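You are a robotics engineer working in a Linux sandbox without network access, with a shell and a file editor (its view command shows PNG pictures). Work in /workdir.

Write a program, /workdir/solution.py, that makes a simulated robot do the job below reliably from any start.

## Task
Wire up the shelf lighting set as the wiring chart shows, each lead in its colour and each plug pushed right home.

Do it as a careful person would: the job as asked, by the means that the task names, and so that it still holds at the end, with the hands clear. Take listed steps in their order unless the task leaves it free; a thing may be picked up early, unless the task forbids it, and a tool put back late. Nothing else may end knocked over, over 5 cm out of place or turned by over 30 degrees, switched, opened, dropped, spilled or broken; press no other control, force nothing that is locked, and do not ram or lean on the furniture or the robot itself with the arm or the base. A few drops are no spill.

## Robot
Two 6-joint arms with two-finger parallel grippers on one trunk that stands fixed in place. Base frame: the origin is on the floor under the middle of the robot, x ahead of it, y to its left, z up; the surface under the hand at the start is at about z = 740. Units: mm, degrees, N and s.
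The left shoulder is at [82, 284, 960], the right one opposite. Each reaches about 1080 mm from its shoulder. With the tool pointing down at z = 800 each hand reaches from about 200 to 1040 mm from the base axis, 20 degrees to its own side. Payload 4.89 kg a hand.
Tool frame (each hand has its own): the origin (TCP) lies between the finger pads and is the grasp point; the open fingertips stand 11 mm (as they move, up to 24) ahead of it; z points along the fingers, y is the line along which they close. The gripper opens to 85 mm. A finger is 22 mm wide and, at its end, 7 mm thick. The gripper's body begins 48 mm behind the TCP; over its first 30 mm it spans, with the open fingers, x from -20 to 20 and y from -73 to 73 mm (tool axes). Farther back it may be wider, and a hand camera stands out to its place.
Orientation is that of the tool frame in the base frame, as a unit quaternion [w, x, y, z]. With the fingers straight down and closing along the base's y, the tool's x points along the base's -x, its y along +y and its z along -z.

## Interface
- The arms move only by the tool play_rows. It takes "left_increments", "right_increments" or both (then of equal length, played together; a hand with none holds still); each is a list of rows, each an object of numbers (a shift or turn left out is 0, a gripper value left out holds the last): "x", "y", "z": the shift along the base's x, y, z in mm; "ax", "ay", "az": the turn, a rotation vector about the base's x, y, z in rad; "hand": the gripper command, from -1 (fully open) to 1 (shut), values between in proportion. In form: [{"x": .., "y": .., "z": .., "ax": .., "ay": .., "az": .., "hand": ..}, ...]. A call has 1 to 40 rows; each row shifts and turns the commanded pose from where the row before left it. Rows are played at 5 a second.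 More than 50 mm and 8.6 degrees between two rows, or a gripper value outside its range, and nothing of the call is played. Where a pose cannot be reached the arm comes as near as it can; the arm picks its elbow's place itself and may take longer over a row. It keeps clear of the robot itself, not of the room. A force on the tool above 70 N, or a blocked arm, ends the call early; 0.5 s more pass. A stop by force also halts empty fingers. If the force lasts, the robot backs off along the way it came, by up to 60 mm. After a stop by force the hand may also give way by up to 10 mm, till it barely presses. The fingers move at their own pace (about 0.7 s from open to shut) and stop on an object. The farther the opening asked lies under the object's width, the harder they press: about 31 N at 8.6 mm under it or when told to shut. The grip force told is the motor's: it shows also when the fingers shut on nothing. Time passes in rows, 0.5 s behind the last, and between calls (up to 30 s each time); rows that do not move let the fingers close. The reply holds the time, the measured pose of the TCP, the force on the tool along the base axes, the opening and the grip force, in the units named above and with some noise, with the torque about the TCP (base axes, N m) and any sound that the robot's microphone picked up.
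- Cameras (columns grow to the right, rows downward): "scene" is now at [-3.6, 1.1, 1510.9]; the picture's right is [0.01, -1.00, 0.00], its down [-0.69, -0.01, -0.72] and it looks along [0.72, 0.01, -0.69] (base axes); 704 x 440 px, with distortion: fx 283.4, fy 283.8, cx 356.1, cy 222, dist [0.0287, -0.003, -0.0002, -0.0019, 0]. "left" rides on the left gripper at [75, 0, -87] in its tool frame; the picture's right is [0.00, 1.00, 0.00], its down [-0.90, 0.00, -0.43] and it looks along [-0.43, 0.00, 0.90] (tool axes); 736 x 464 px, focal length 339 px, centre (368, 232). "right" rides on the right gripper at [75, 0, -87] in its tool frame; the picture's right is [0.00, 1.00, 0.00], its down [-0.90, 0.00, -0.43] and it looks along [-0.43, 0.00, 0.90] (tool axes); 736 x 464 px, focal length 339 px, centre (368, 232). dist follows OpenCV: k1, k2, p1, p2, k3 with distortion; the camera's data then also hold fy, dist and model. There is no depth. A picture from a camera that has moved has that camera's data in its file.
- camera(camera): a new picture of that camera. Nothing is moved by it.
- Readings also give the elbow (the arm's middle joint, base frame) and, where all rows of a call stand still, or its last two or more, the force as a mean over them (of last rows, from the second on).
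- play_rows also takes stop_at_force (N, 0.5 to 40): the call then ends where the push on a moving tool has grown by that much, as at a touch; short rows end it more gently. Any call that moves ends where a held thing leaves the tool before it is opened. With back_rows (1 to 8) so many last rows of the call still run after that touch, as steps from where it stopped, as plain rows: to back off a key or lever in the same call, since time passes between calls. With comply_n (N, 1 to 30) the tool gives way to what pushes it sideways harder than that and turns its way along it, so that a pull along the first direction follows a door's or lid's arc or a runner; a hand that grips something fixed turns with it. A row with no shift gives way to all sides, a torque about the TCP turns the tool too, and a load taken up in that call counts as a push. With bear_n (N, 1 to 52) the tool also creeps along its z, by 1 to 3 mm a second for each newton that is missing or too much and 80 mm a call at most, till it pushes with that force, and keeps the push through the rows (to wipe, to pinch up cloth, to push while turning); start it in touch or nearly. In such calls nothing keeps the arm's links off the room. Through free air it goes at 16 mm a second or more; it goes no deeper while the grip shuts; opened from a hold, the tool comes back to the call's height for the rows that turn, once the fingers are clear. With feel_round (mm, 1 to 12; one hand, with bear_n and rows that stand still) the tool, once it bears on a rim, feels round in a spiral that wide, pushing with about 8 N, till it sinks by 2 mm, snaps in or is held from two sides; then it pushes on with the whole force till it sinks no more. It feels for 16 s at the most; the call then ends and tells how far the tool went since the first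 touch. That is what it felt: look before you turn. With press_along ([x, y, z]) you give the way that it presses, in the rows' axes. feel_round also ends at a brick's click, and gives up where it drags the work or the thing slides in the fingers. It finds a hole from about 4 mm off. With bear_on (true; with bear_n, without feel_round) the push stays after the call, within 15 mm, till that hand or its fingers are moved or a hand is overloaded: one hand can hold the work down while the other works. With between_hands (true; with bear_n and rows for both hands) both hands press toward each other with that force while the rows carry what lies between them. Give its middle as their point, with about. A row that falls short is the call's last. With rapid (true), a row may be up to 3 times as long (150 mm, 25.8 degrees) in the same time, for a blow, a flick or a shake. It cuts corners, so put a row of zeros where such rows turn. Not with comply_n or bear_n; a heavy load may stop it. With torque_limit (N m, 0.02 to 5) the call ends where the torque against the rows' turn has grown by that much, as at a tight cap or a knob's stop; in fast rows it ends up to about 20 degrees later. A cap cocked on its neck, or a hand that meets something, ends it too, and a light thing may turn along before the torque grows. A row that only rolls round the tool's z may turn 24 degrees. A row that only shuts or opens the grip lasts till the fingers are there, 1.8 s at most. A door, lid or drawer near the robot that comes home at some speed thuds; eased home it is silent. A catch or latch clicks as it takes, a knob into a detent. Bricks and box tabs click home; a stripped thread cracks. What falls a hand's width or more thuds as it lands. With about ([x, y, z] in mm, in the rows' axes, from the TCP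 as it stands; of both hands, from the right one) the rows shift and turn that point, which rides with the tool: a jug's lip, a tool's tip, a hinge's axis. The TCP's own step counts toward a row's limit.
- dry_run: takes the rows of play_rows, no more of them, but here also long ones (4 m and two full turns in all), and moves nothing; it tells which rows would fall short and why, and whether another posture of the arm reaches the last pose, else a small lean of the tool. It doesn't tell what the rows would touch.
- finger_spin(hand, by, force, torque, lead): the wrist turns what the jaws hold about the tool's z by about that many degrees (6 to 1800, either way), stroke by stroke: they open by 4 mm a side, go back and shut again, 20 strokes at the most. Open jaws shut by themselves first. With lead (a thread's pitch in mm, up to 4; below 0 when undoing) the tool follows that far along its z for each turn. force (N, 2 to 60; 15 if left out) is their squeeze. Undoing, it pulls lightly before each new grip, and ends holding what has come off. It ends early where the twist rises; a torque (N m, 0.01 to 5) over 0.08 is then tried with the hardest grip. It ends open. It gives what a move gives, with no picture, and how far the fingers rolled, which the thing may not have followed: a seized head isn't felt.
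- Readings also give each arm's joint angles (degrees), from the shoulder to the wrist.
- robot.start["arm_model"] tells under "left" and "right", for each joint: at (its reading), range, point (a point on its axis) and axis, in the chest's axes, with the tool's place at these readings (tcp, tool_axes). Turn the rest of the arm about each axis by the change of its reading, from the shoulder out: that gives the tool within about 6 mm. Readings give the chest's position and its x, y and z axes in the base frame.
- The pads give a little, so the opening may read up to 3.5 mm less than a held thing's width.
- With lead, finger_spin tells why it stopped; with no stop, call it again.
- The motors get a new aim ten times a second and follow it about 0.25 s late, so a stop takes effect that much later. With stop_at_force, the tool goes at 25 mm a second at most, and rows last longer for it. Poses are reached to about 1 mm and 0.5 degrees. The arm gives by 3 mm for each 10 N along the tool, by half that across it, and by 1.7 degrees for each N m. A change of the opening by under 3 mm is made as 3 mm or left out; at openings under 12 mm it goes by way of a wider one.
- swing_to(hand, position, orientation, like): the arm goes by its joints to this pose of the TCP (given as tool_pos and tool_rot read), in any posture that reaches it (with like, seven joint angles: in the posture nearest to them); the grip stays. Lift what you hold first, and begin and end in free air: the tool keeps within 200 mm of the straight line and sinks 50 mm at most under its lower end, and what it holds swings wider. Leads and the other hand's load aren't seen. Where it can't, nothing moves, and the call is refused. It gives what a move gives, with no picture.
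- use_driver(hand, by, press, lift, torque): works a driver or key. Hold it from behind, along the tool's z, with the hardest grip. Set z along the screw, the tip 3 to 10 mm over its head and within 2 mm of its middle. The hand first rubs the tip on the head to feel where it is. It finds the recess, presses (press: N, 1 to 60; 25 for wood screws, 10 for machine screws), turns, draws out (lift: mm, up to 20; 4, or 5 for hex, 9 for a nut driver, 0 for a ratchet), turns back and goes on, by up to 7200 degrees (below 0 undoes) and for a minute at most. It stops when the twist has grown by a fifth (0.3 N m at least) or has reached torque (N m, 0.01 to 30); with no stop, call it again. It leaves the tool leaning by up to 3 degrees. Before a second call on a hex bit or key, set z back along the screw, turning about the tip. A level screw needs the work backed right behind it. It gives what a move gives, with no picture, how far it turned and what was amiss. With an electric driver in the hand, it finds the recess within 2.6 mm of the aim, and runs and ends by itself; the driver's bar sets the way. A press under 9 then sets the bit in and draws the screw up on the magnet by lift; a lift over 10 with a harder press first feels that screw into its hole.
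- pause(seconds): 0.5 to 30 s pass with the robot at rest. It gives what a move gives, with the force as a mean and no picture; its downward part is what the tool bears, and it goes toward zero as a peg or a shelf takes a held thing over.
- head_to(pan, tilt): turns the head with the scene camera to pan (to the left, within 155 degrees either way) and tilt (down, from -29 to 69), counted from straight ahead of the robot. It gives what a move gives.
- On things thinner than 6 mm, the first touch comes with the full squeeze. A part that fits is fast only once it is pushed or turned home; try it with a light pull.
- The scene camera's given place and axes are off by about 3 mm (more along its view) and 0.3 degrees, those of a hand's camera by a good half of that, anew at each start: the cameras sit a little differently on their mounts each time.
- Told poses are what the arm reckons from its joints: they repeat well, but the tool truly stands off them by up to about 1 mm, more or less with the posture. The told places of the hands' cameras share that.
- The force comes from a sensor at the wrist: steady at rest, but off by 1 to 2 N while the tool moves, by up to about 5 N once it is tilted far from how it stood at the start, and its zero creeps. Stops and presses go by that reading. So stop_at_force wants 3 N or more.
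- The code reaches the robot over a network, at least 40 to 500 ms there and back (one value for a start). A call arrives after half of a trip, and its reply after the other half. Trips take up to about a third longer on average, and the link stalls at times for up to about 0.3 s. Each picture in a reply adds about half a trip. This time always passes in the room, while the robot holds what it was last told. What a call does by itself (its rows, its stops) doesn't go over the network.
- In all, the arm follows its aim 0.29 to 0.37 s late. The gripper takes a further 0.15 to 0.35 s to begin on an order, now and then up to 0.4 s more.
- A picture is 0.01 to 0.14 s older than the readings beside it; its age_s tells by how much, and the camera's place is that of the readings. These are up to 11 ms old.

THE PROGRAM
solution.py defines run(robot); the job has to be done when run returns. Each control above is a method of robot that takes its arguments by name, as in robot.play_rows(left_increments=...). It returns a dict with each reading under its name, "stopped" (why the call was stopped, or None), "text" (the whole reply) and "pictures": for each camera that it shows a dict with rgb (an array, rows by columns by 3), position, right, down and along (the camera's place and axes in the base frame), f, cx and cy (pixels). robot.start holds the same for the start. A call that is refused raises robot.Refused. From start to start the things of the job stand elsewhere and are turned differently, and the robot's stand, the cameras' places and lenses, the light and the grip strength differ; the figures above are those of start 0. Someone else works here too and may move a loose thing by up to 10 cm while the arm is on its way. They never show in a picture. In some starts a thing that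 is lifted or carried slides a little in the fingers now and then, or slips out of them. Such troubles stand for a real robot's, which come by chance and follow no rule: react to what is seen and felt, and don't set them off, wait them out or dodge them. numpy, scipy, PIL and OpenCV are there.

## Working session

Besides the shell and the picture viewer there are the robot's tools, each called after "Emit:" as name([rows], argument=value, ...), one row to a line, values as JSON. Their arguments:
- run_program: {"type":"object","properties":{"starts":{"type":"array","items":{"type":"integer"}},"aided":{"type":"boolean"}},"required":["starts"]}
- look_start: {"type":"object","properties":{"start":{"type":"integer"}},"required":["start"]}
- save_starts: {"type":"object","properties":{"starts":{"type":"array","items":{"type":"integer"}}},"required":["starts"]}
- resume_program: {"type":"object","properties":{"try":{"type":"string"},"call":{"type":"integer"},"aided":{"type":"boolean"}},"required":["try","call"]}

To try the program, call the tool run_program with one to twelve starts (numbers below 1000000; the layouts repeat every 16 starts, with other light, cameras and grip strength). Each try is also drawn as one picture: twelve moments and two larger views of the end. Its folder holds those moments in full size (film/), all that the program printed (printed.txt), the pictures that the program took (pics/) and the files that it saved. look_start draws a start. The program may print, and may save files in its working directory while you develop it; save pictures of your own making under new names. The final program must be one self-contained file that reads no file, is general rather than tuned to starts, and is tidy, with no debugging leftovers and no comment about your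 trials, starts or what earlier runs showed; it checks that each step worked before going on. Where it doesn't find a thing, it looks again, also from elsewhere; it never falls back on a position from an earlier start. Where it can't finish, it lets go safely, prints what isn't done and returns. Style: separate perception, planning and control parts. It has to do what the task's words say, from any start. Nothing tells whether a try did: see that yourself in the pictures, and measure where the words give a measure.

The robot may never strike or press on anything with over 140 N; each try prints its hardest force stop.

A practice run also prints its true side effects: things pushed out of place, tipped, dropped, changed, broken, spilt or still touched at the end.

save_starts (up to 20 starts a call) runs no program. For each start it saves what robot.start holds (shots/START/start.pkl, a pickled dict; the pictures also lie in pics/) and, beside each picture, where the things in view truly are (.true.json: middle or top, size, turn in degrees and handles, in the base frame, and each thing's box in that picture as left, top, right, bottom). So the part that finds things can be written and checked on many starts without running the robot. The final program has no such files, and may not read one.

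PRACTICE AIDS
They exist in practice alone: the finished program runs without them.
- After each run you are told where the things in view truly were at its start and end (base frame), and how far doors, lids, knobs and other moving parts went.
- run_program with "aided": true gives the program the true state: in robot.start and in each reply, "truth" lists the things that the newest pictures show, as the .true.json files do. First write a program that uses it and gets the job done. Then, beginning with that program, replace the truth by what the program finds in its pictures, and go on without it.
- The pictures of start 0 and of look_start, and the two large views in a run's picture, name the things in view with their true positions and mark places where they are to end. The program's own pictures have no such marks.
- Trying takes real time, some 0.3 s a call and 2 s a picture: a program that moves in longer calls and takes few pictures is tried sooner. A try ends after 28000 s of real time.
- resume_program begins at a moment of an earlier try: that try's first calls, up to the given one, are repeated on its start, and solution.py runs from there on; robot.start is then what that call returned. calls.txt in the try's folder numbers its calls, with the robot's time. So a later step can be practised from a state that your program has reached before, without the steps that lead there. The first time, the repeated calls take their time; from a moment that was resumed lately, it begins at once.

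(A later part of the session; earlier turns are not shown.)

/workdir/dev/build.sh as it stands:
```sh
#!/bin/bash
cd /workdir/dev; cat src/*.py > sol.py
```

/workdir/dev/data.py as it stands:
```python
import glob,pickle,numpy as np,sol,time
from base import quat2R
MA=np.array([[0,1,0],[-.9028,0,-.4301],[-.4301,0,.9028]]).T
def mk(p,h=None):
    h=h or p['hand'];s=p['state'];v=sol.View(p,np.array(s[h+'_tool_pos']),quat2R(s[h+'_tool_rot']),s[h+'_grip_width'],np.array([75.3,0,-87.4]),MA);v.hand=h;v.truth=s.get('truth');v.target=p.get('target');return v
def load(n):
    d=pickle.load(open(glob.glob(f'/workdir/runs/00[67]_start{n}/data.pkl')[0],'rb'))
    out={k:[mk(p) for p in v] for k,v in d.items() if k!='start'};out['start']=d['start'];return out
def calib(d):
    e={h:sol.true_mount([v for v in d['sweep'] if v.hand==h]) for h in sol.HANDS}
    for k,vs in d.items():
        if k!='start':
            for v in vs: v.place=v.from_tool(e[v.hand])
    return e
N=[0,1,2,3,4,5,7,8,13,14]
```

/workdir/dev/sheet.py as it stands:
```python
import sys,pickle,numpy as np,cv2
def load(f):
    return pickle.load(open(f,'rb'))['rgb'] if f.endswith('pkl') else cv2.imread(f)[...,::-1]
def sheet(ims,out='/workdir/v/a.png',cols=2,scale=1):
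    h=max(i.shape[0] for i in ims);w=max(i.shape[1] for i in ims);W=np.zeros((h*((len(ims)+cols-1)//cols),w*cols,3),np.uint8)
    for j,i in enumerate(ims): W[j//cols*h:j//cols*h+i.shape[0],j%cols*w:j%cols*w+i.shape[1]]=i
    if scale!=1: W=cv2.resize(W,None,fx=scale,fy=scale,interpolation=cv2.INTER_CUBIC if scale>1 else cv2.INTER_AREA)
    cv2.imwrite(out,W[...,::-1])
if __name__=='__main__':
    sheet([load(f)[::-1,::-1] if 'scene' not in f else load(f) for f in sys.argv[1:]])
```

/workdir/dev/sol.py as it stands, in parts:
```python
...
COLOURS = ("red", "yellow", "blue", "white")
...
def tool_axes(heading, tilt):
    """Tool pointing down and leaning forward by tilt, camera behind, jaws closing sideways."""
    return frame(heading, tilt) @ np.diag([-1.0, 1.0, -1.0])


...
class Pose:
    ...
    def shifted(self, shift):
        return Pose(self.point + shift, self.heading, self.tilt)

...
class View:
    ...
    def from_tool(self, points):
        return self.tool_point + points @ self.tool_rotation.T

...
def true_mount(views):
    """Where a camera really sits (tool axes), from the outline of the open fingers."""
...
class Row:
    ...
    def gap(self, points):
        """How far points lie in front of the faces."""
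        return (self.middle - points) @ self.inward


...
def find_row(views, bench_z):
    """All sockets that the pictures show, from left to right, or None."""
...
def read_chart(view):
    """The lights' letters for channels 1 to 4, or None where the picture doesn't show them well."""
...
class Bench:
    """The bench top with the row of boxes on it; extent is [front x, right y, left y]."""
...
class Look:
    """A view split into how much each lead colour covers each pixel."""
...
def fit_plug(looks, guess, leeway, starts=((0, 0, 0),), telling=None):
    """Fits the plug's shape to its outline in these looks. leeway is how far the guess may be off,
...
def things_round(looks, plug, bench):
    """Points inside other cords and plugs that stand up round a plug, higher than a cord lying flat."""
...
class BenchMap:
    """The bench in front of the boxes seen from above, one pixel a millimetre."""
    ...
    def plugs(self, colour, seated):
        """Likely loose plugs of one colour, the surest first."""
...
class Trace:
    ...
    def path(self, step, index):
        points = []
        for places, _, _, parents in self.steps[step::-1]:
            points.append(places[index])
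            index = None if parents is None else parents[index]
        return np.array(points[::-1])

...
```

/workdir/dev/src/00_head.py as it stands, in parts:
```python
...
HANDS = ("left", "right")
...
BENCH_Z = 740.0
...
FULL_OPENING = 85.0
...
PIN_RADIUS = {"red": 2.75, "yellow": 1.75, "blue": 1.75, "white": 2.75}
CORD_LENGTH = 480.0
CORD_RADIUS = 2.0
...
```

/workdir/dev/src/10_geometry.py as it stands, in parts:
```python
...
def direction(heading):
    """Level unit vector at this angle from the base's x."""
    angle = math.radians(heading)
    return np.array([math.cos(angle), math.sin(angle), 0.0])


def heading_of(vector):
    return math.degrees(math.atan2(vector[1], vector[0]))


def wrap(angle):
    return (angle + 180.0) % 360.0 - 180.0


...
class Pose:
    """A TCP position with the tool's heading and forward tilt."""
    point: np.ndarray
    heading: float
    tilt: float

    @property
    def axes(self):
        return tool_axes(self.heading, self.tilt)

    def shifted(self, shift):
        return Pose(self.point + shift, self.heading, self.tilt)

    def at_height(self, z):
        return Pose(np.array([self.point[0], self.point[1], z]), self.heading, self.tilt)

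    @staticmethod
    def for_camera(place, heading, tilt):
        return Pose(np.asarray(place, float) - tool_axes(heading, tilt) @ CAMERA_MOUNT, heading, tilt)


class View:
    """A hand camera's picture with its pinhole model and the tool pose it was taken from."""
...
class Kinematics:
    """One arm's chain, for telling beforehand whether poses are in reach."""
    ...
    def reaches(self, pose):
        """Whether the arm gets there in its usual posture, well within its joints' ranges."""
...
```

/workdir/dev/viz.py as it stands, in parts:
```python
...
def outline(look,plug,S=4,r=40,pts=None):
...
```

```bash
cd /workdir/dev; rm -f ../v/a.png; cat > t7.py <<'E'
from data import *
from sheet import sheet
import viz,sys,cv2
np.set_printoptions(precision=1,suppress=True,linewidth=200)
ims=[]
for n in N:
    d=load(n);calib(d);row,ext=pickle.load(open(f'/tmp/row{n}.pkl','rb'));b=sol.Bench(740.,row,ext)
    m=sol.BenchMap([sol.Look(v,b) for v in d['survey']],b)
    for k in range(3):
        if 'close%d'%k not in d: continue
        vs=d['close%d'%k];t=vs[0].target;col=t['name'].split()[0]
        g=min(m.plugs(col,[]),key=lambda p:np.linalg.norm(p.centre-t['centre']))
        t0=time.time();L=[sol.Look(v,b) for v in vs]
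        p,q=sol.fit_plug(L,g,(4,4,3,8,6,10),starts=((0,0,0),(3,0,0),(-3,0,0)));t1=time.time()
        pts=sol.things_round(L,p,b)
        print(n,k,col,'q %.2f'%q,'err',(p.tip+p.tail)/2-t['centre'],'z',t['centre'][2],'hd %.1f pitch %.1f roll %.1f'%(p.heading,p.pitch,p.roll),'gap %.0f'%row.gap(p.centre),'survey',g.centre-p.centre,len(pts),'t %.1f %.1f'%(t1-t0,time.time()-t1))
        if k==0 and n in (0,1,2,5,13): ims+= [viz.outline(l,p,S=3,pts=pts) for l in L]
sheet(ims[:12],cols=3)
E
python t7.py
```

```text
0 0 white q 0.81 err [ 0.6 -0.9 -0.4] z 746.0 hd 86.4 pitch -0.1 roll -2.6 gap 184 survey [0.3 0.9 0.9] 17 t 0.1 0.0
0 1 white q 0.72 err [1.  0.8 0.5] z 746.0 hd -94.0 pitch -0.5 roll -3.4 gap 216 survey [0.  1.2 0. ] 9 t 0.1 0.0
0 2 white q 0.87 err [ 0.3 -0.5  0.6] z 746.0 hd 88.1 pitch 0.1 roll -0.5 gap 258 survey [ 0.6 -0.5 -0.1] 137 t 0.1 0.0
1 0 white q 0.72 err [ 0.5 -0.2 -0.1] z 748.0 hd 92.9 pitch -2.1 roll -12.5 gap 143 survey [-0.3 -1.1 -1.4] 15 t 0.1 0.0
1 1 white q 0.90 err [-0.3  0.4  0.3] z 746.0 hd -89.3 pitch 0.4 roll 4.7 gap 144 survey [-0.6 -0.7  0.2] 704 t 0.1 0.0
1 2 white q 0.77 err [-0.2 -0.1  0.7] z 746.0 hd -88.6 pitch -0.6 roll 2.7 gap 177 survey [-0.6 -0.1 -0.2] 486 t 0.1 0.0
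2 0 blue q 0.87 err [-0.4  1.2 -0.5] z 748.0 hd -84.7 pitch 0.6 roll 16.6 gap 46 survey [ 0.   0.2 -1. ] 69 t 0.1 0.0
2 1 white q 0.89 err [-1.   0.1 -0.3] z 747.0 hd 70.7 pitch 0.0 roll -1.2 gap 200 survey [ 0.2 -0.2 -0.2] 1146 t 0.1 0.0
2 2 white q 0.84 err [0.5 1.  0.5] z 746.0 hd -104.6 pitch -0.3 roll 1.5 gap 199 survey [ 0.   0.8 -0. ] 22 t 0.1 0.0
3 0 yellow q 0.73 err [-0.1  0.9 -0.6] z 749.0 hd 86.0 pitch -0.4 roll -14.4 gap 211 survey [-0.3  0.8 -1.9] 47 t 0.1 0.0
3 1 yellow q 0.83 err [ 0.9 -0.7 -0.6] z 748.0 hd -90.5 pitch 0.7 roll 21.9 gap 218 survey [-0.4 -1.6 -0.9] 74 t 0.1 0.0
3 2 white q 0.68 err [-0.2  0.7  0.1] z 746.0 hd 84.6 pitch -0.4 roll 0.2 gap 185 survey [0.7 1.6 0.4] 314 t 0.1 0.0
4 0 white q 0.63 err [-0.2 -1.1 -1.3] z 748.0 hd -58.2 pitch -0.5 roll -0.6 gap 80 survey [-1.5  2.1 -0.2] 2456 t 0.1 0.0
4 1 white q 0.78 err [-0.4 -1.6  0.3] z 746.0 hd 101.7 pitch -0.5 roll -0.6 gap 191 survey [ 0.1 -0.4  0.3] 106 t 0.1 0.0
4 2 white q 0.83 err [-0.9 -0.8 -0.5] z 746.0 hd 87.7 pitch -0.3 roll -0.6 gap 241 survey [ 0.5 -0.2  1. ] 20 t 0.1 0.0
5 0 yellow q 0.71 err [0.2 1.4 0.1] z 749.0 hd -95.1 pitch 4.6 roll -3.4 gap 161 survey [-0.4 -0.2 -2.4] 271 t 0.1 0.0
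5 1 red q 0.75 err [-0.3  0.9 -0.4] z 748.0 hd -81.2 pitch -0.0 roll 13.4 gap 217 survey [-0.7  0.8 -1.1] 36 t 0.1 0.0
5 2 white q 0.84 err [ 1.1 -1.7  0.1] z 747.0 hd 112.1 pitch -0.7 roll -2.4 gap 178 survey [ 0.1  0.4 -0.6] 28 t 0.1 0.0
7 0 white q 0.85 err [0.5 0.2 0.4] z 746.0 hd -87.3 pitch 0.0 roll 4.3 gap 158 survey [ 0.2 -0.9  0.1] 20 t 0.1 0.0
7 1 white q 0.57 err [-0.3  0.4  1. ] z 746.0 hd -89.5 pitch 1.2 roll 5.3 gap 173 survey [ 1.  -1.1 -0.5] 135 t 0.1 0.0
7 2 white q 0.91 err [-0.  -0.3  0.4] z 746.0 hd 89.8 pitch -0.6 roll -0.7 gap 251 survey [0.7 0.6 0.1] 69 t 0.1 0.0
8 0 white q 0.78 err [0.3 0.9 0.7] z 746.0 hd -86.1 pitch -0.4 roll 2.2 gap 173 survey [-0.1  0.4 -0.2] 135 t 0.1 0.0
8 1 white q 0.84 err [-0.6 -1.1  0.7] z 746.0 hd 78.4 pitch 0.7 roll -4.7 gap 184 survey [ 0.7 -0.6 -0.2] 62 t 0.1 0.0
8 2 white q 0.77 err [-0.2  1.1  0.2] z 746.0 hd -86.8 pitch -0.3 roll 3.7 gap 228 survey [-0.6  1.2  0.3] 21 t 0.1 0.0
13 0 white q 0.62 err [-0.1 -0.5  0.6] z 746.0 hd 91.1 pitch -0.6 roll -3.0 gap 76 survey [ 0.  -0.4 -0.1] 28 t 0.1 0.0
13 1 white q 0.74 err [-0.6  0.3  0.1] z 746.0 hd -90.5 pitch -0.6 roll 1.0 gap 85 survey [0.5 2.7 0.4] 1 t 0.1 0.0
13 2 white q 0.78 err [-0.8  1.   0. ] z 746.0 hd -87.4 pitch -1.2 roll 0.8 gap 227 survey [-0.3  1.1  0.5] 24 t 0.1 0.0
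14 0 white q 0.76 err [-0.5  0.3  0.2] z 749.0 hd 93.2 pitch -0.2 roll -27.9 gap 146 survey [-0.   0.7 -2.7] 61 t 0.1 0.0
14 1 white q 0.82 err [-0.4 -0.2  0.5] z 746.0 hd 89.5 pitch -0.9 roll 1.4 gap 136 survey [-0.2 -0.8  0.1] 1354 t 0.1 0.0
14 2 white q 0.72 err [1.3 0.  1.3] z 746.0 hd -91.6 pitch 0.4 roll 1.5 gap 151 survey [-0.8  1.  -0.8] 173 t 0.1 0.0
```

View /workdir/v/a.png

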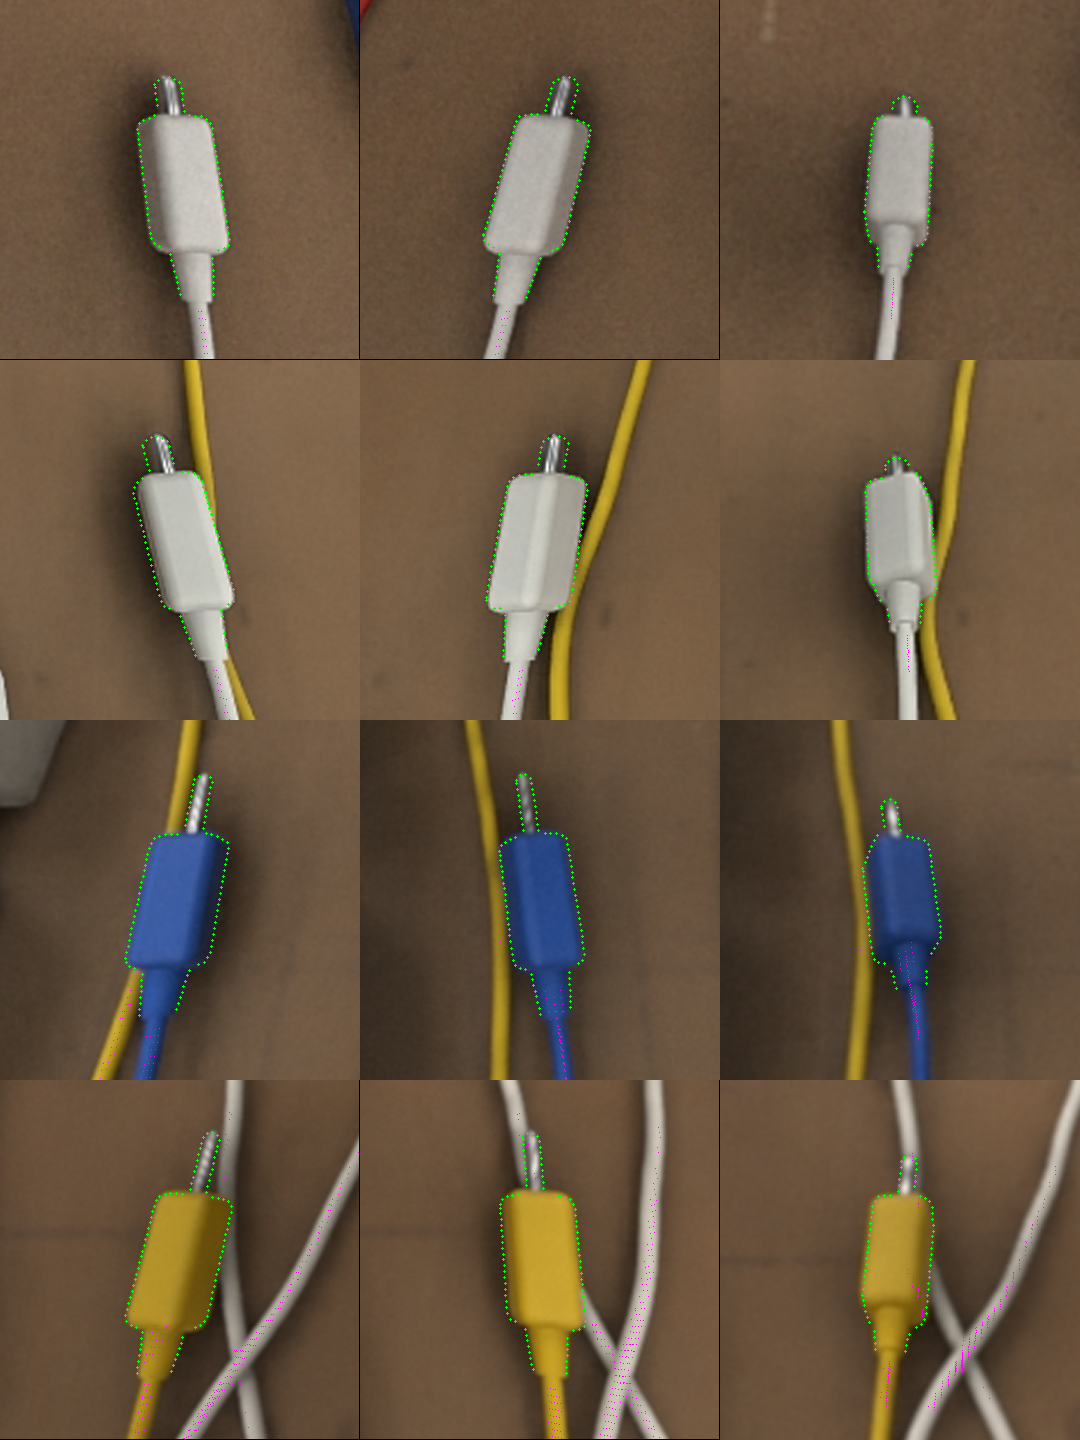

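```bash
cd /workdir/dev; rm -f ../v/a.png; cat m1.py m2.py; cat > t8.py <<'E'
from data import *
from sheet import sheet
import viz,sys,cv2
np.set_printoptions(precision=1,suppress=True,linewidth=200)
d=load(0);e=calib(d);row,ext=pickle.load(open(f'/tmp/row0.pkl','rb'));b=sol.Bench(740.,row,ext)
ims=[]
for f in sorted(glob.glob('/workdir/runs/00[45]_start0/a*.pkl')):
    p=pickle.load(open(f,'rb'));v=mk(p,'left');v.place=v.from_tool(e['left'])
    print(f,v.tool_point,v.opening,v.tool_rotation[:,2].round(2)); ims.append(v.rgb[::-1,::-1][:,130:-130])
sheet(ims,cols=4,scale=.8)
E
python t8.py
```

```text
from base import *
from sheet import *
R='../runs/003_start0/'
P={n:pickle.load(open(R+n+'.pkl','rb')) for n in 'l0 l1 l2 l3 l4 l5 l6 l7 r1 r2 r3'.split()}
def tri(obs):
    A=np.zeros((3,3));b=np.zeros(3)
    for c,u,v in obs:
        d=ray(c,u,v);d/=np.linalg.norm(d);M=np.eye(3)-np.outer(d,d);A+=M;b+=M@c['position']
    X=np.linalg.solve(A,b);return X.round(1),[ (proj(c,X)-[u,v]).round(1) for c,u,v in obs]
f=lambda n,u,v:(P[n],735-u%736,463-v%464)
print('dim',tri([f('l1',532,175),f('l3',746,178),f('l6',485,942)]))
print('pow',tri([f('l1',706,176),f('l3',920,177)]))
print('4',tri([f('r1',180,636),f('r3',1096,904)]))
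print('A',tri([f('r1',329,637),f('r3',1215,905)]))
def rect(c,o,a,b,na,nb,s):
    A,B=np.meshgrid(np.arange(na)*s,np.arange(nb)*s);X=np.array(o)+A[...,None]*np.array(a)+B[...,None]*np.array(b)
    uv=proj(c,X).astype(np.float32);return cv2.remap(c['rgb'],uv[...,0],uv[...,1],cv2.INTER_CUBIC)
def grid(im,n):
    im=im.copy();im[::n,::4]=(0,255,0);im[::4,::n]=(0,255,0);return im
ims=[grid(rect(P['l6'],[790,350,746.5],[0,-1,0],[-1,0,0],700,400,.1),100),grid(rect(P['l7'],[674,490,746.5],[0,-1,0],[-1,0,0],700,400,.1),100),
grid(rect(P['l3'],[902,170,790],[0,-1,0],[0,0,-1],700,300,.2),50),grid(rect(P['r1'],[902,-40,790],[0,-1,0],[0,0,-1],700,300,.2),50)]
sheet(ims)
from base import *
from sheet import *
ims=[]
for i in range(16):
    s=pickle.load(open(f'../shots/{i}/start.pkl','rb'))
    for h in ('left','right'):
        c=s['pictures'][h];R=quat2R(s[h+'_tool_rot']);o=R.T@(c['position']-s[h+'_tool_pos'])
        if i<5: print(i,h,o.round(1),(R.T@c['along']).round(4),(R.T@c['right']).round(4),c['f'],c['cx'],c['cy'],c.get('dist'),s[h+'_grip_width'],'scene f',s['pictures']['scene']['f'])
        if i in (0,1,2,3,5,7,9,12):
            im=c['rgb'];im=np.hstack([im[265:335,195:265],im[265:335,472:542]])[::-1,::-1];im=(255*(im/255.)**.6).astype(np.uint8)
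            im=cv2.resize(im,None,fx=2.5,fy=2.5,interpolation=cv2.INTER_CUBIC);im[::25,::5]=(0,255,0);im[::5,::25]=(0,255,0);ims.append(im)
sheet(ims,cols=4)
print([pickle.load(open(f'../shots/{i}/start.pkl','rb'))['pictures']['left']['f'] for i in range(16)])
/workdir/runs/004_start0/a0.pkl [769.1 306.8 811.2] 25.5 [ 0.   0.2 -1. ]
/workdir/runs/004_start0/a1.pkl [770.7 305.6 770.6] 25.5 [ 0.   0.3 -1. ]
/workdir/runs/004_start0/a2.pkl [770.6 305.7 770.7] 12.9 [ 0.   0.3 -1. ]
/workdir/runs/004_start0/a3.pkl [769.1 306.8 819.9] 12.9 [ 0.   0.3 -1. ]
/workdir/runs/004_start0/a4.pkl [823.5 244.7 815.6] 13.3 [ 0.3  0.  -1. ]
/workdir/runs/004_start0/a5.pkl [857.3 243.9 786.4] 13.3 [ 0.3  0.  -1. ]
/workdir/runs/004_start0/a6.pkl [875.1 244.  788.1] 12.9 [ 0.2  0.  -1. ]
/workdir/runs/005_start0/a0.pkl [879.1 243.9 788.3] 12.9 [ 0.2  0.  -1. ]
/workdir/runs/005_start0/a1.pkl [861.9 244.1 786.4] 12.9 [ 0.2 -0.  -1. ]
/workdir/runs/005_start0/a2.pkl [855.6 244.  791.5] 12.9 [ 0.2 -0.  -1. ]
```

View /workdir/v/a.png

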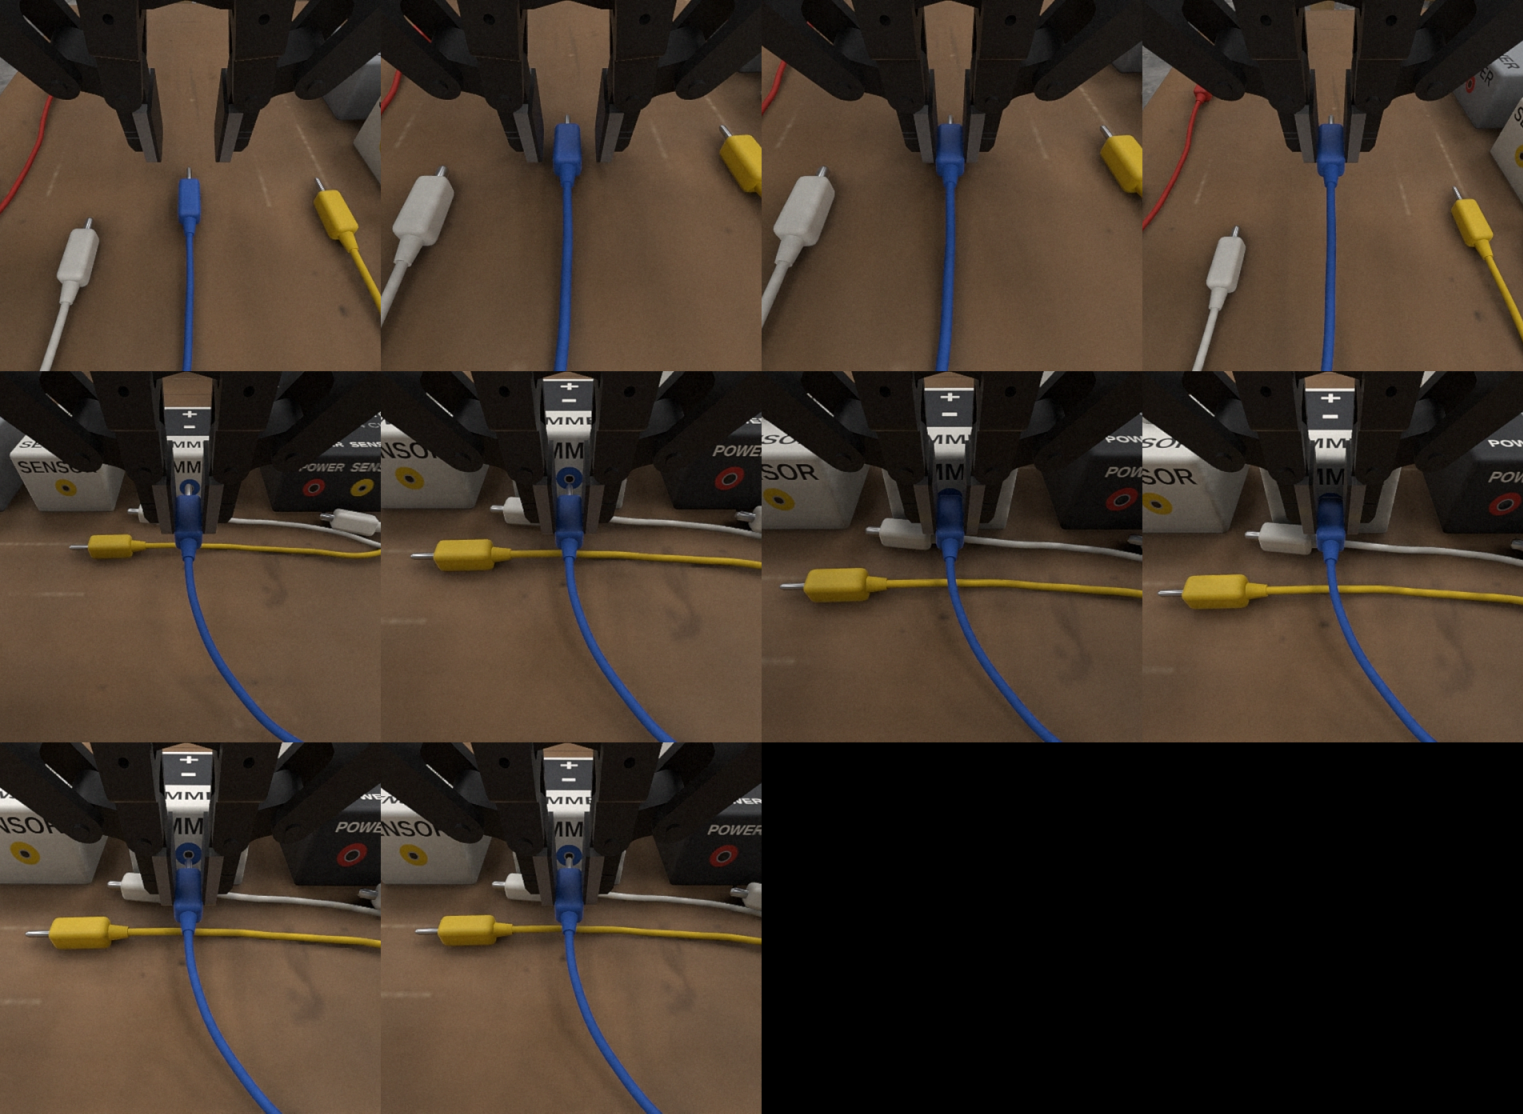

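```bash
cd /workdir/dev; cat > src/50_rig.py <<'E'


# ======================================================================================
# Control: the arms
# ======================================================================================

class Rig:
    """The robot's controls together with its newest readings."""
    ROWS_A_CALL = 40
    TURN_A_ROW = 7.5
    SAFE_Z = BENCH_Z + 125

    def __init__(self, robot):
        self.robot = robot
        self.reading = dict(robot.start)
        self.arms = {hand: Kinematics(robot.start, hand) for hand in HANDS}
        self.mounts, self.mount_axes = {}, {}
        for hand in HANDS:
            camera, rotation = robot.start["pictures"][hand], self.rotation(hand)
            self.mounts[hand] = (np.array(camera["position"]) - self.point(hand)) @ rotation
            self.mount_axes[hand] = rotation.T @ np.array([camera["right"], camera["down"], camera["along"]], float).T

    def call(self, control, **arguments):
        reply = getattr(self.robot, control)(**arguments)
        self.reading.update(reply)
        return reply

    def point(self, hand):
        return np.array(self.reading[f"{hand}_tool_pos"], float)

    def rotation(self, hand):
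        return Rotation.from_quat(np.roll(self.reading[f"{hand}_tool_rot"], -1)).as_matrix()

    def force(self, hand):
        return np.array(self.reading[f"{hand}_force"], float)

    def opening(self, hand):
        return float(self.reading[f"{hand}_grip_width"])

    def pose(self, hand):
        rotation = self.rotation(hand)
        heading = wrap(heading_of(rotation[:, 1]) - 90)
        tilt = math.degrees(math.atan2(rotation[:, 2] @ direction(heading), -rotation[2, 2]))
        return Pose(self.point(hand), heading, tilt)

    def view(self, hand):
        picture = self.call("camera", camera=hand)["pictures"][hand]
        return View(picture, self.point(hand), self.rotation(hand), self.opening(hand),
                    self.mounts[hand], self.mount_axes[hand])

    def rows(self, hand, poses, stride):
        """Increments that lead from the measured pose straight through these poses."""
        last, point, rotation, rows = self.pose(hand), self.point(hand), self.rotation(hand), []
        for pose in poses:
            turn = math.hypot(pose.heading - last.heading, pose.tilt - last.tilt)
            count = max(1, math.ceil(np.linalg.norm(pose.point - last.point) / stride), math.ceil(turn / self.TURN_A_ROW))
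            for share in np.arange(1, count + 1) / count:
                step = last.towards(pose, share)
                spin = Rotation.from_matrix(step.axes @ rotation.T).as_rotvec()
                spin *= min(1.0, math.radians(8.5) / max(np.linalg.norm(spin), 1e-9))
                rows.append(dict(zip(("x", "y", "z", "ax", "ay", "az"), map(float, np.r_[step.point - point, spin]))))
                point, rotation = step.point, Rotation.from_rotvec(spin).as_matrix() @ rotation
            last = pose
        return rows

    def play(self, rows, **options):
        """Plays each hand's rows, together. Gives the last reply."""
        count = max(map(len, rows.values()))
        rows = {hand: own + [{}] * (count - len(own)) for hand, own in rows.items()}
        for first in range(0, count, self.ROWS_A_CALL):
            reply = self.call("play_rows", **options, **{f"{hand}_increments": own[first:first + self.ROWS_A_CALL]
                                                         for hand, own in rows.items()})
            if reply["stopped"]:
                break
        return reply

    def move(self, hand, *poses, stride=45.0, opening=None, **options):
        rows = self.rows(hand, poses, stride)
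        if opening is not None:
            rows[0]["hand"] = 1 - 2 * opening / FULL_OPENING
        return self.play({hand: rows}, **options)

    def settle(self, hand, pose, tolerance=0.5):
        """Takes out what a move has left over."""
        for _ in range(3):
            turn = Rotation.from_matrix(pose.axes @ self.rotation(hand).T).magnitude()
            if np.linalg.norm(pose.point - self.point(hand)) < tolerance and math.degrees(turn) < tolerance:
                return
            self.play({hand: self.rows(hand, [pose], 20.0) + [{}]})

    def grip(self, hand, opening):
        self.play({hand: [{"hand": 1 - 2 * opening / FULL_OPENING}, {}]})

    def route(self, hand, pose):
        """A way to a pose that clears the boxes and all that lies on the bench."""
        here = self.pose(hand)
        if min(here.point[2], pose.point[2]) >= self.SAFE_Z:
            return [pose]
        return ([here.at_height(self.SAFE_Z)] * int(here.point[2] < self.SAFE_Z)
                + [pose.at_height(self.SAFE_Z)] * int(pose.point[2] < self.SAFE_Z) + [pose])

    def travel(self, poses, opening=None):
        """Brings empty hands to their poses."""
        rows = {hand: self.rows(hand, self.route(hand, pose), 48.0) for hand, pose in poses.items()}
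        if opening is not None:
            for hand, own in rows.items():
                own[min(len(own) - 1, int(self.point(hand)[2] < self.SAFE_Z) * 2)]["hand"] = 1 - 2 * opening / FULL_OPENING
        return self.play(rows)
E
python - <<'E'
import re
p='/workdir/dev/src/10_geometry.py';s=open(p).read()
s=s.replace('''    @staticmethod
    def for_camera''','''    def towards(self, other, share):
        return Pose(self.point + share * (other.point - self.point),
                    self.heading + share * (other.heading - self.heading), self.tilt + share * (other.tilt - self.tilt))

    @staticmethod
    def for_camera''')
open(p,'w').write(s)
E
sed -i 's/CORD_LENGTH = 480.0/CORD_LENGTH = 477.0/' src/00_head.py; ./build.sh
cat > t9.py <<'E'
from data import *
st=pickle.load(open('../shots/0/start.pkl','rb'))
print(st['arm_model']['left']['range'],np.round(st['arm_model']['left']['axis'],2).tolist())
K=sol.Kinematics(st,'left');t0=time.time()
for x,z in ((880,786),(800,766),(700,766)):
  for hd in (0,90,-90,150,-150):
    for tilt in (0,15,30):
        ok=[y for y in range(-400,801,20) if K.reaches(sol.Pose(np.array([x,y,z*1.]),hd,tilt))]
        print(x,hd,tilt,(ok[0],ok[-1],(ok[-1]-ok[0])//20+1-len(ok)) if ok else None,end=' | ')
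    print()
print(time.time()-t0)
ok=[y for y in range(-400,801,20) if K.reaches(sol.Pose.for_camera([780,y,1020],90,-12))];print(ok[0],ok[-1])
import json
for i in range(16):
    T=[t for f in glob.glob(f'../shots/{i}/pics/*.true.json') for t in (lambda j:j['things'] if isinstance(j,dict) else j)(json.load(open(f)))]
    print(i,sorted({(t['name'],)+tuple(int(x) for x in t['centre']) for t in T if 'plug' in t['name'] and t['centre'][0]>845}))
E
python t9.py
```

```text
[[-170.0, 170.0], [-95.0, 112.0], [0.0, 0.0], [2.0, 164.0], [-66.0, 273.0], [-170.0, 170.0], [-175.0, 175.0]] [[0.0, 0.0, -1.0], [-0.16, 0.99, 0.0], [0.0, 0.0, 0.0], [-0.16, 0.99, 0.0], [0.16, -0.99, 0.0], [0.99, 0.16, 0.0], [-0.0, -0.0, 1.0]]
880 0 0 (40, 800, 0) | 880 0 15 (-80, 800, 0) | 880 0 30 (-140, 800, 0) | 
880 90 0 (40, 800, 0) | 880 90 15 (100, 800, 0) | 880 90 30 (160, 800, 0) | 
880 -90 0 (40, 800, 0) | 880 -90 15 (-20, 740, 0) | 880 -90 30 (-80, 680, 0) | 
880 150 0 (40, 800, 0) | 880 150 15 (220, 680, 0) | 880 150 30 None | 
880 -150 0 (40, 580, 0) | 880 -150 15 (160, 560, 0) | 880 -150 30 None | 
800 0 0 (-100, 800, 0) | 800 0 15 (-180, 800, 0) | 800 0 30 (-220, 800, 0) | 
800 90 0 (-100, 800, 0) | 800 90 15 (-40, 800, 0) | 800 90 30 (20, 800, 0) | 
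800 -90 0 (-100, 800, 0) | 800 -90 15 (-160, 800, 0) | 800 -90 30 (-220, 800, 0) | 
800 150 0 (0, 800, 0) | 800 150 15 (20, 800, 0) | 800 150 30 (180, 800, 0) | 
800 -150 0 (-100, 560, 0) | 800 -150 15 (-40, 540, 0) | 800 -150 30 (60, 500, 0) | 
700 0 0 (-220, 800, 0) | 700 0 15 (-280, 800, 0) | 700 0 30 (-320, 800, 0) | 
700 90 0 (-220, 800, 0) | 700 90 15 (-160, 800, 0) | 700 90 30 (-80, 800, 0) | 
700 -90 0 (-220, 800, 0) | 700 -90 15 (-280, 800, 0) | 700 -90 30 (-340, 800, 0) | 
700 150 0 (40, 800, 0) | 700 150 15 (60, 800, 0) | 700 150 30 (80, 800, 0) | 
700 -150 0 (-220, 520, 0) | 700 -150 15 (-180, 500, 0) | 700 -150 30 (-140, 480, 0) | 
3.3895652294158936
-200 800
0 [('yellow plug', 853, 300, 746), ('yellow plug', 882, -223, 746)]
1 [('blue plug', 863, 410, 746)]
2 [('blue plug', 849, -179, 748), ('blue plug', 862, 344, 746), ('yellow plug', 869, -299, 746)]
3 [('blue plug', 880, -46, 746)]
4 [('blue plug', 878, -117, 746)]
5 [('blue plug', 858, 288, 746)]
6 []
7 [('blue plug', 850, -325, 746)]
8 []
9 []
10 []
11 [('yellow plug', 849, -202, 746)]
12 [('blue plug', 856, 366, 746), ('blue plug', 883, -160, 746)]
13 [('blue plug', 863, 500, 746), ('blue plug', 882, -26, 746), ('yellow plug', 887, 157, 747)]
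14 [('blue plug', 877, -178, 746)]
15 [('blue plug', 853, 249, 746)]
```

```bash
cd /workdir/dev; cat > e5.py <<'E'
import sys; sys.path.insert(0,'/workdir/dev')
from sol import *
import pickle
np.set_printoptions(precision=1,suppress=True,linewidth=200)
def run(robot):
    rig=Rig(robot);out={}
    sweep={h:[] for h in HANDS}
    for k in range(4):
        rig.travel({'left':Pose(np.array([840,600-160*k,884.]),0,45),'right':Pose(np.array([840,-40-160*k,884.]),0,45)})
        for h in HANDS: sweep[h].append(rig.view(h))
    for h in HANDS:
        rig.mounts[h]=true_mount(sweep[h])
        for v in sweep[h]: v.place=v.from_tool(rig.mounts[h])
    row=find_row(sweep['left']+sweep['right'],740.);y0=row.middle[1];bench=Bench(740.,row,np.array([603,y0-632,y0+660]))
    park={'left':Pose(np.array([540,560,1020.]),0,0),'right':Pose(np.array([540,-560,1020.]),0,0)}
    h,o=('left','right') if y0>0 else ('right','left')
    out['chart']=[]
    for dy in (-20,80):
        rig.travel({h:Pose.for_camera([760,y0+dy,975],0,56.6),o:park[o]});v=rig.view(h);out['chart'].append(v);print('chart',read_chart(v))
    P={}
    for k in range(3):
        rig.travel({'left':Pose.for_camera([780,y0+410-190*k,1020],90,-12),'right':Pose.for_camera([780,y0-30-190*k,1020],-90,-12)})
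        for h in HANDS: out.setdefault('survey',[]).append(rig.view(h))
    rig.travel(park)
    m=BenchMap([Look(v,bench) for v in out['survey']],bench)
    plugs=[p for c in COLOURS for p in m.plugs(c,[])[:8 if c=='white' else 2] if row.gap(p.centre)<45]
    for n,p in enumerate(sorted(plugs,key=lambda p:row.gap(p.centre))[:3]):
        h='left' if p.centre[1]>0 else 'right';g=row.gap(p.centre)
        for tilt in (0,5,10,15):
            x=min(p.centre[0]+4,row.middle[0]-13.5)
            R=tool_axes(0,tilt);pose=Pose(np.array([x,p.centre[1],754.])-24*R[:,2],0,tilt)
            if rig.arms[h].reaches(pose) and rig.arms[h].reaches(pose.at_height(865)): break
        print('rake',p.colour,p.centre,'gap %.0f'%g,h,tilt)
        rig.travel({h:pose.shifted([0,0,55])},opening=8);rig.move(h,pose.shifted([0,0,10]),stride=10,stop_at_force=8);rig.settle(h,pose.shifted([0,0,10]))
        out.setdefault('rake',[]).append(rig.view(h))
        r=rig.move(h,pose.shifted([0,0,-8]),stride=1.5,stop_at_force=4);print(' down',rig.point(h)-pose.point,rig.force(h),r['stopped'])
        rig.play({h:[{'z':-1.},{}]});print(' press',rig.point(h)-pose.point,rig.force(h))
        for j in range(2):
            rig.play({h:[{'x':-5.}]*5});print(' drag',rig.point(h)-pose.point,rig.force(h))
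        out['rake'].append(rig.view(h))
        rig.play({h:[{'z':10.}]*3});out['rake'].append(rig.view(h))
        rig.travel({h:park[h]})
    pickle.dump(out,open('data.pkl','wb'))
E
cp e5.py ../solution.py
```

```text
(no output)
```

Emit:
run_program(starts=[13,0,12], aided=true)

```text
start 13: the program ran to its end; ended at 104 s after 59 calls; force stops 0; side effects: none; picture: runs/008_start13/film.png
truly, at the start (base frame, mm): red lead middle [671.0, 409.0, 743.0]; red plug middle [658.0, 670.0, 746.0], turned 3.0 degrees; red plug middle [684.0, 148.0, 746.0], turned -177.0 degrees; yellow lead middle [825.0, 411.0, 743.0]; yellow plug middle [768.0, 666.0, 746.0], turned 9.0 degrees; yellow plug middle [887.0, 157.0, 747.0], turned -177.0 degrees; blue lead middle [872.0, 236.0, 743.0]; blue plug middle [863.0, 500.0, 746.0], turned 2.0 degrees; blue plug middle [882.0, -26.0, 746.0], turned -177.0 degrees; white lead middle [656.0, 219.0, 743.0]; white plug middle [643.0, 480.0, 746.0], turned 3.0 degrees; white plug middle [669.0, -42.0, 746.0], turned -177.0 degrees; white lead middle [815.0, 270.0, 743.0]; white plug middle [821.0, 531.0, 746.0], turned 1.0 degrees; white plug middle [811.0, 9.0, 746.0], turned 179.0 degrees; white lead middle [771.0, 153.0, 743.0]
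truly, at the end (base frame, mm): red lead middle [671.0, 409.0, 743.0]; red plug middle [658.0, 670.0, 746.0], turned 3.0 degrees; red plug middle [684.0, 148.0, 746.0], turned -177.0 degrees; yellow lead middle [824.0, 411.0, 743.0]; yellow plug middle [768.0, 666.0, 746.0], turned 9.0 degrees; yellow plug middle [880.0, 155.0, 746.0], turned -177.0 degrees; blue lead middle [871.0, 236.0, 743.0]; blue plug middle [863.0, 500.0, 746.0], turned 2.0 degrees; blue plug middle [879.0, -27.0, 746.0], turned -177.0 degrees; white lead middle [656.0, 219.0, 743.0]; white plug middle [643.0, 480.0, 746.0], turned 3.0 degrees; white plug middle [669.0, -42.0, 746.0], turned -177.0 degrees; white lead middle [815.0, 270.0, 743.0]; white plug middle [821.0, 531.0, 746.0], turned 1.0 degrees; white plug middle [811.0, 9.0, 746.0], turned 179.0 degrees; white lead middle [771.0, 153.0, 743.0]
chart ['C', 'A', 'D', 'B']
chart ['C', 'A', 'D', 'B']
rake white [ 889.  -184.   746.5] gap 6 right 0
 down [ 0.1 -0.1 -0.9] [-0.4 -0.4  1.4] stopped in row 10 (right hand): the force on the tool changed by as much as was asked; the commanded pose now lies on the row's line, as far along as the tool got
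 press [ 0.1 -0.1 -0.9] [-0.1 -0.2  3. ]
 drag [-24.7   0.5  -2.2] [0.4 0.5 0.2]
 drag [-49.9   0.1  -1.7] [ 0.4 -0.3  0.1]
rake yellow [887.  159.  746.5] gap 9 left 0
 down [ 0.1 -0.2 -0.2] [-0.4 -0.1  1.1] stopped in row 11 (left hand): the force on the tool changed by as much as was asked; the commanded pose now lies on the row's line, as far along as the tool got
 press [ 0.1 -0.2 -0.3] [ 0.1 -0.1  2.9]
 drag [-25.2  -0.9  -2.1] [ 1.  -0.4  0.3]
 drag [-50.5  -0.8  -2.1] [ 0.5  0.  -0.4]
rake blue [882.  -24.  746.5] gap 13 right 5
 down [-0.4 -0.6 -0.3] [-0.4 -0.1  1.4] stopped in row 10 (right hand): the force on the tool changed by as much as was asked; the commanded pose now lies on the row's line, as far along as the tool got
 press [-0.4 -0.6 -0.4] [-0.1 -0.1  3.4]
 drag [-24.9  -0.3  -1.5] [0.2 0.3 0.3]
 drag [-50.5   0.1  -0.9] [0.5 0.  0.2]

start 0: the program ran to its end; ended at 106 s after 62 calls; force stops 0; side effects: none; picture: runs/008_start0/film.png
truly, at the start (base frame, mm): red lead middle [656.0, 198.0, 743.0]; red plug middle [654.0, 460.0, 746.0], turned 0.0 degrees; red plug middle [657.0, -63.0, 746.0], turned -180.0 degrees; yellow lead middle [864.0, 39.0, 743.0]; yellow plug middle [853.0, 300.0, 746.0], turned 2.0 degrees; yellow plug middle [882.0, -223.0, 746.0], turned -176.0 degrees; blue lead middle [757.0, 51.0, 743.0]; blue plug middle [770.0, 314.0, 746.0], turned -3.0 degrees; blue plug middle [746.0, -212.0, 746.0], turned 177.0 degrees; white lead middle [631.0, 55.0, 743.0]; white plug middle [638.0, 316.0, 746.0], turned -2.0 degrees; white plug middle [623.0, -206.0, 746.0], turned 178.0 degrees; white lead middle [696.0, 18.0, 743.0]; white plug middle [711.0, 279.0, 746.0], turned -4.0 degrees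; white plug middle [679.0, -243.0, 746.0], turned 176.0 degrees; white lead middle [803.0, -123.0, 744.0]
truly, at the end (base frame, mm): red lead middle [656.0, 198.0, 743.0]; red plug middle [654.0, 460.0, 746.0], turned 0.0 degrees; red plug middle [657.0, -63.0, 746.0], turned -180.0 degrees; yellow lead middle [863.0, 38.0, 743.0]; yellow plug middle [853.0, 300.0, 746.0], turned 2.0 degrees; yellow plug middle [873.0, -224.0, 746.0], turned 180.0 degrees; blue lead middle [757.0, 51.0, 743.0]; blue plug middle [770.0, 314.0, 746.0], turned -3.0 degrees; blue plug middle [746.0, -212.0, 746.0], turned 177.0 degrees; white lead middle [631.0, 55.0, 743.0]; white plug middle [638.0, 316.0, 746.0], turned -2.0 degrees; white plug middle [623.0, -206.0, 746.0], turned 178.0 degrees; white lead middle [696.0, 18.0, 743.0]; white plug middle [711.0, 279.0, 746.0], turned -4.0 degrees; white plug middle [679.0, -243.0, 746.0], turned 176.0 degrees; white lead middle [803.0, -123.0, 743.0]
chart ['C', 'A', 'D', 'B']
chart ['C', 'A', 'D', 'B']
rake white [886.  267.4 746.5] gap 10 left 0
 down [ 0.1  0.4 -0.7] [-0.3  0.9  0.8] stopped in row 10 (left hand): the force on the tool changed by as much as was asked; the commanded pose now lies on the row's line, as far along as the tool got
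 press [ 0.1  0.4 -0.7] [0.  0.8 2.9]
 drag [-25.    0.3  -2.6] [ 0.7  0.3 -1. ]
 drag [-49.8   0.2  -2. ] [ 0.9  1.  -0.6]
rake yellow [ 882.  -221.6  746.5] gap 13 right 0
 down [ 0.8 -0.2 -0.7] [0.9 0.  1.3] stopped in row 11 (right hand): the force on the tool changed by as much as was asked; the commanded pose now lies on the row's line, as far along as the tool got
 press [ 0.8 -0.2 -0.7] [ 0.7 -0.4  2.8]
 drag [-24.6  -1.    0.6] [ 0.2 -0.4  5.8]
 drag [-49.6  -0.6  -2.1] [0.8 0.6 0. ]
rake white [876.  128.4 746.5] gap 20 left 0
 down [-0.7 -0.   0.9] [ 0.7  0.6 -0.1] stopped in row 9 (left hand): the force on the tool changed by as much as was asked; the commanded pose now lies on the row's line, as far along as the tool got
 press [-0.2  0.3  0.2] [0.5 0.2 0.2]
 drag [-25.   -0.4   0.4] [ 0.8  0.5 -0.1]
 drag [-49.7  -0.4   1. ] [ 0.5  0.6 -0.2]

start 12: the program ran to its end; ended at 100 s after 65 calls; force stops 0; side effects: none; picture: runs/008_start12/film.png
truly, at the start (base frame, mm): red lead middle [687.0, 126.0, 743.0]; red plug middle [699.0, 386.0, 746.0], turned -4.0 degrees; red plug middle [669.0, -133.0, 746.0], turned 180.0 degrees; yellow lead middle [815.0, 33.0, 743.0]; yellow plug middle [842.0, 295.0, 746.0], turned -5.0 degrees; yellow plug middle [788.0, -229.0, 746.0], turned 174.0 degrees; blue lead middle [869.0, 103.0, 743.0]; blue plug middle [856.0, 366.0, 746.0], turned 3.0 degrees; blue plug middle [883.0, -160.0, 746.0], turned -177.0 degrees; white lead middle [630.0, -26.0, 743.0]; white plug middle [624.0, 235.0, 746.0], turned 1.0 degrees; white plug middle [635.0, -288.0, 746.0], turned -179.0 degrees; white lead middle [669.0, 56.0, 743.0]; white plug middle [658.0, 315.0, 746.0], turned 3.0 degrees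; white plug middle [681.0, -200.0, 746.0], turned 170.0 degrees; white lead middle [751.0, -86.0, 743.0]
truly, at the end (base frame, mm): red lead middle [687.0, 126.0, 743.0]; red plug middle [699.0, 386.0, 746.0], turned -4.0 degrees; red plug middle [669.0, -133.0, 746.0], turned 180.0 degrees; yellow lead middle [815.0, 33.0, 743.0]; yellow plug middle [842.0, 295.0, 746.0], turned -6.0 degrees; yellow plug middle [788.0, -229.0, 746.0], turned 174.0 degrees; blue lead middle [866.0, 104.0, 743.0]; blue plug middle [843.0, 366.0, 746.0], turned 10.0 degrees; blue plug middle [876.0, -160.0, 746.0], turned -178.0 degrees; white lead middle [630.0, -26.0, 743.0]; white plug middle [624.0, 235.0, 746.0], turned 1.0 degrees; white plug middle [635.0, -288.0, 746.0], turned -179.0 degrees; white lead middle [669.0, 56.0, 743.0]; white plug middle [658.0, 315.0, 746.0], turned 3.0 degrees; white plug middle [681.0, -200.0, 746.0], turned 170.0 degrees; white lead middle [751.0, -86.0, 743.0]
chart ['C', 'A', 'D', 'B']
chart ['C', 'A', 'D', 'B']
rake blue [ 882.  -158.1  746.5] gap 12 right 0
 down [-0.1 -0.2 -1.2] [ 0.1 -0.3  0.8] stopped in row 11 (right hand): the force on the tool changed by as much as was asked; the commanded pose now lies on the row's line, as far along as the tool got
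 press [-0.1 -0.2 -1.3] [ 0.2 -0.4  2.4]
 drag [-25.1   0.3  -2.6] [ 0.4 -0.3 -0.5]
 drag [-49.7  -0.1  -2.2] [ 0.7 -0.3 -0.7]
rake white [ 856.  -335.1  746.5] gap 38 right 0
 down [ 0.1  0.1 -1.3] [-0.3 -0.3  1.1] stopped in row 11 (right hand): the force on the tool changed by as much as was asked; the commanded pose now lies on the row's line, as far along as the tool got
 press [ 0.1  0.1 -1.4] [-0.3 -0.3  3.1]
 drag [-24.4  -0.1  -1.3] [ 2.1 -0.4  2.7]
 drag [-50.    0.1  -2.4] [ 0.2  0.6 -0.2]
rake blue [856.  362.9 746.5] gap 38 left 0
 down [ 0.5 -0.  -1.5] [0.1 0.  1.1] stopped in row 11 (left hand): the force on the tool changed by as much as was asked; the commanded pose now lies on the row's line, as far along as the tool got
 press [ 0.5 -0.  -1.5] [0.  0.2 3. ]
 drag [-24.9   0.9  -1.3] [1.5 0.2 1.5]
 drag [-49.8   0.4  -2.5] [0.4 0.4 0.5]
```

```bash
cd /workdir/dev; rm -f ../v/a.png; cat > t10.py <<'E'
from data import *
from sheet import sheet
ims=[]
for n,ks in ((13,(1,2)),(12,(2,))):
    d=pickle.load(open(f'../runs/008_start{n}/data.pkl','rb'))
    for k in ks: ims+=[v.rgb[::-1,::-1][20:330,170:-170] for v in d['rake'][3*k:3*k+3]]
sheet(ims,cols=3)
E
python t10.py; tail -25 ../runs/008_start13/calls.txt | cut -c1-150
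```

```text
35 54.0 s play_rows
36 54.3 s camera
37 58.8 s play_rows
38 62.5 s play_rows
39 66.0 s play_rows
40 66.3 s camera
41 69.3 s play_rows
42 70.6 s play_rows
43 72.6 s play_rows
44 74.5 s play_rows
45 74.8 s camera
46 76.4 s play_rows
47 76.6 s camera
48 81.1 s play_rows
49 85.9 s play_rows
50 88.5 s play_rows
51 88.8 s camera
52 91.6 s play_rows
53 92.9 s play_rows
54 94.8 s play_rows
55 96.7 s play_rows
56 96.9 s camera
57 98.5 s play_rows
58 98.8 s camera
59 103.9 s play_rows
```

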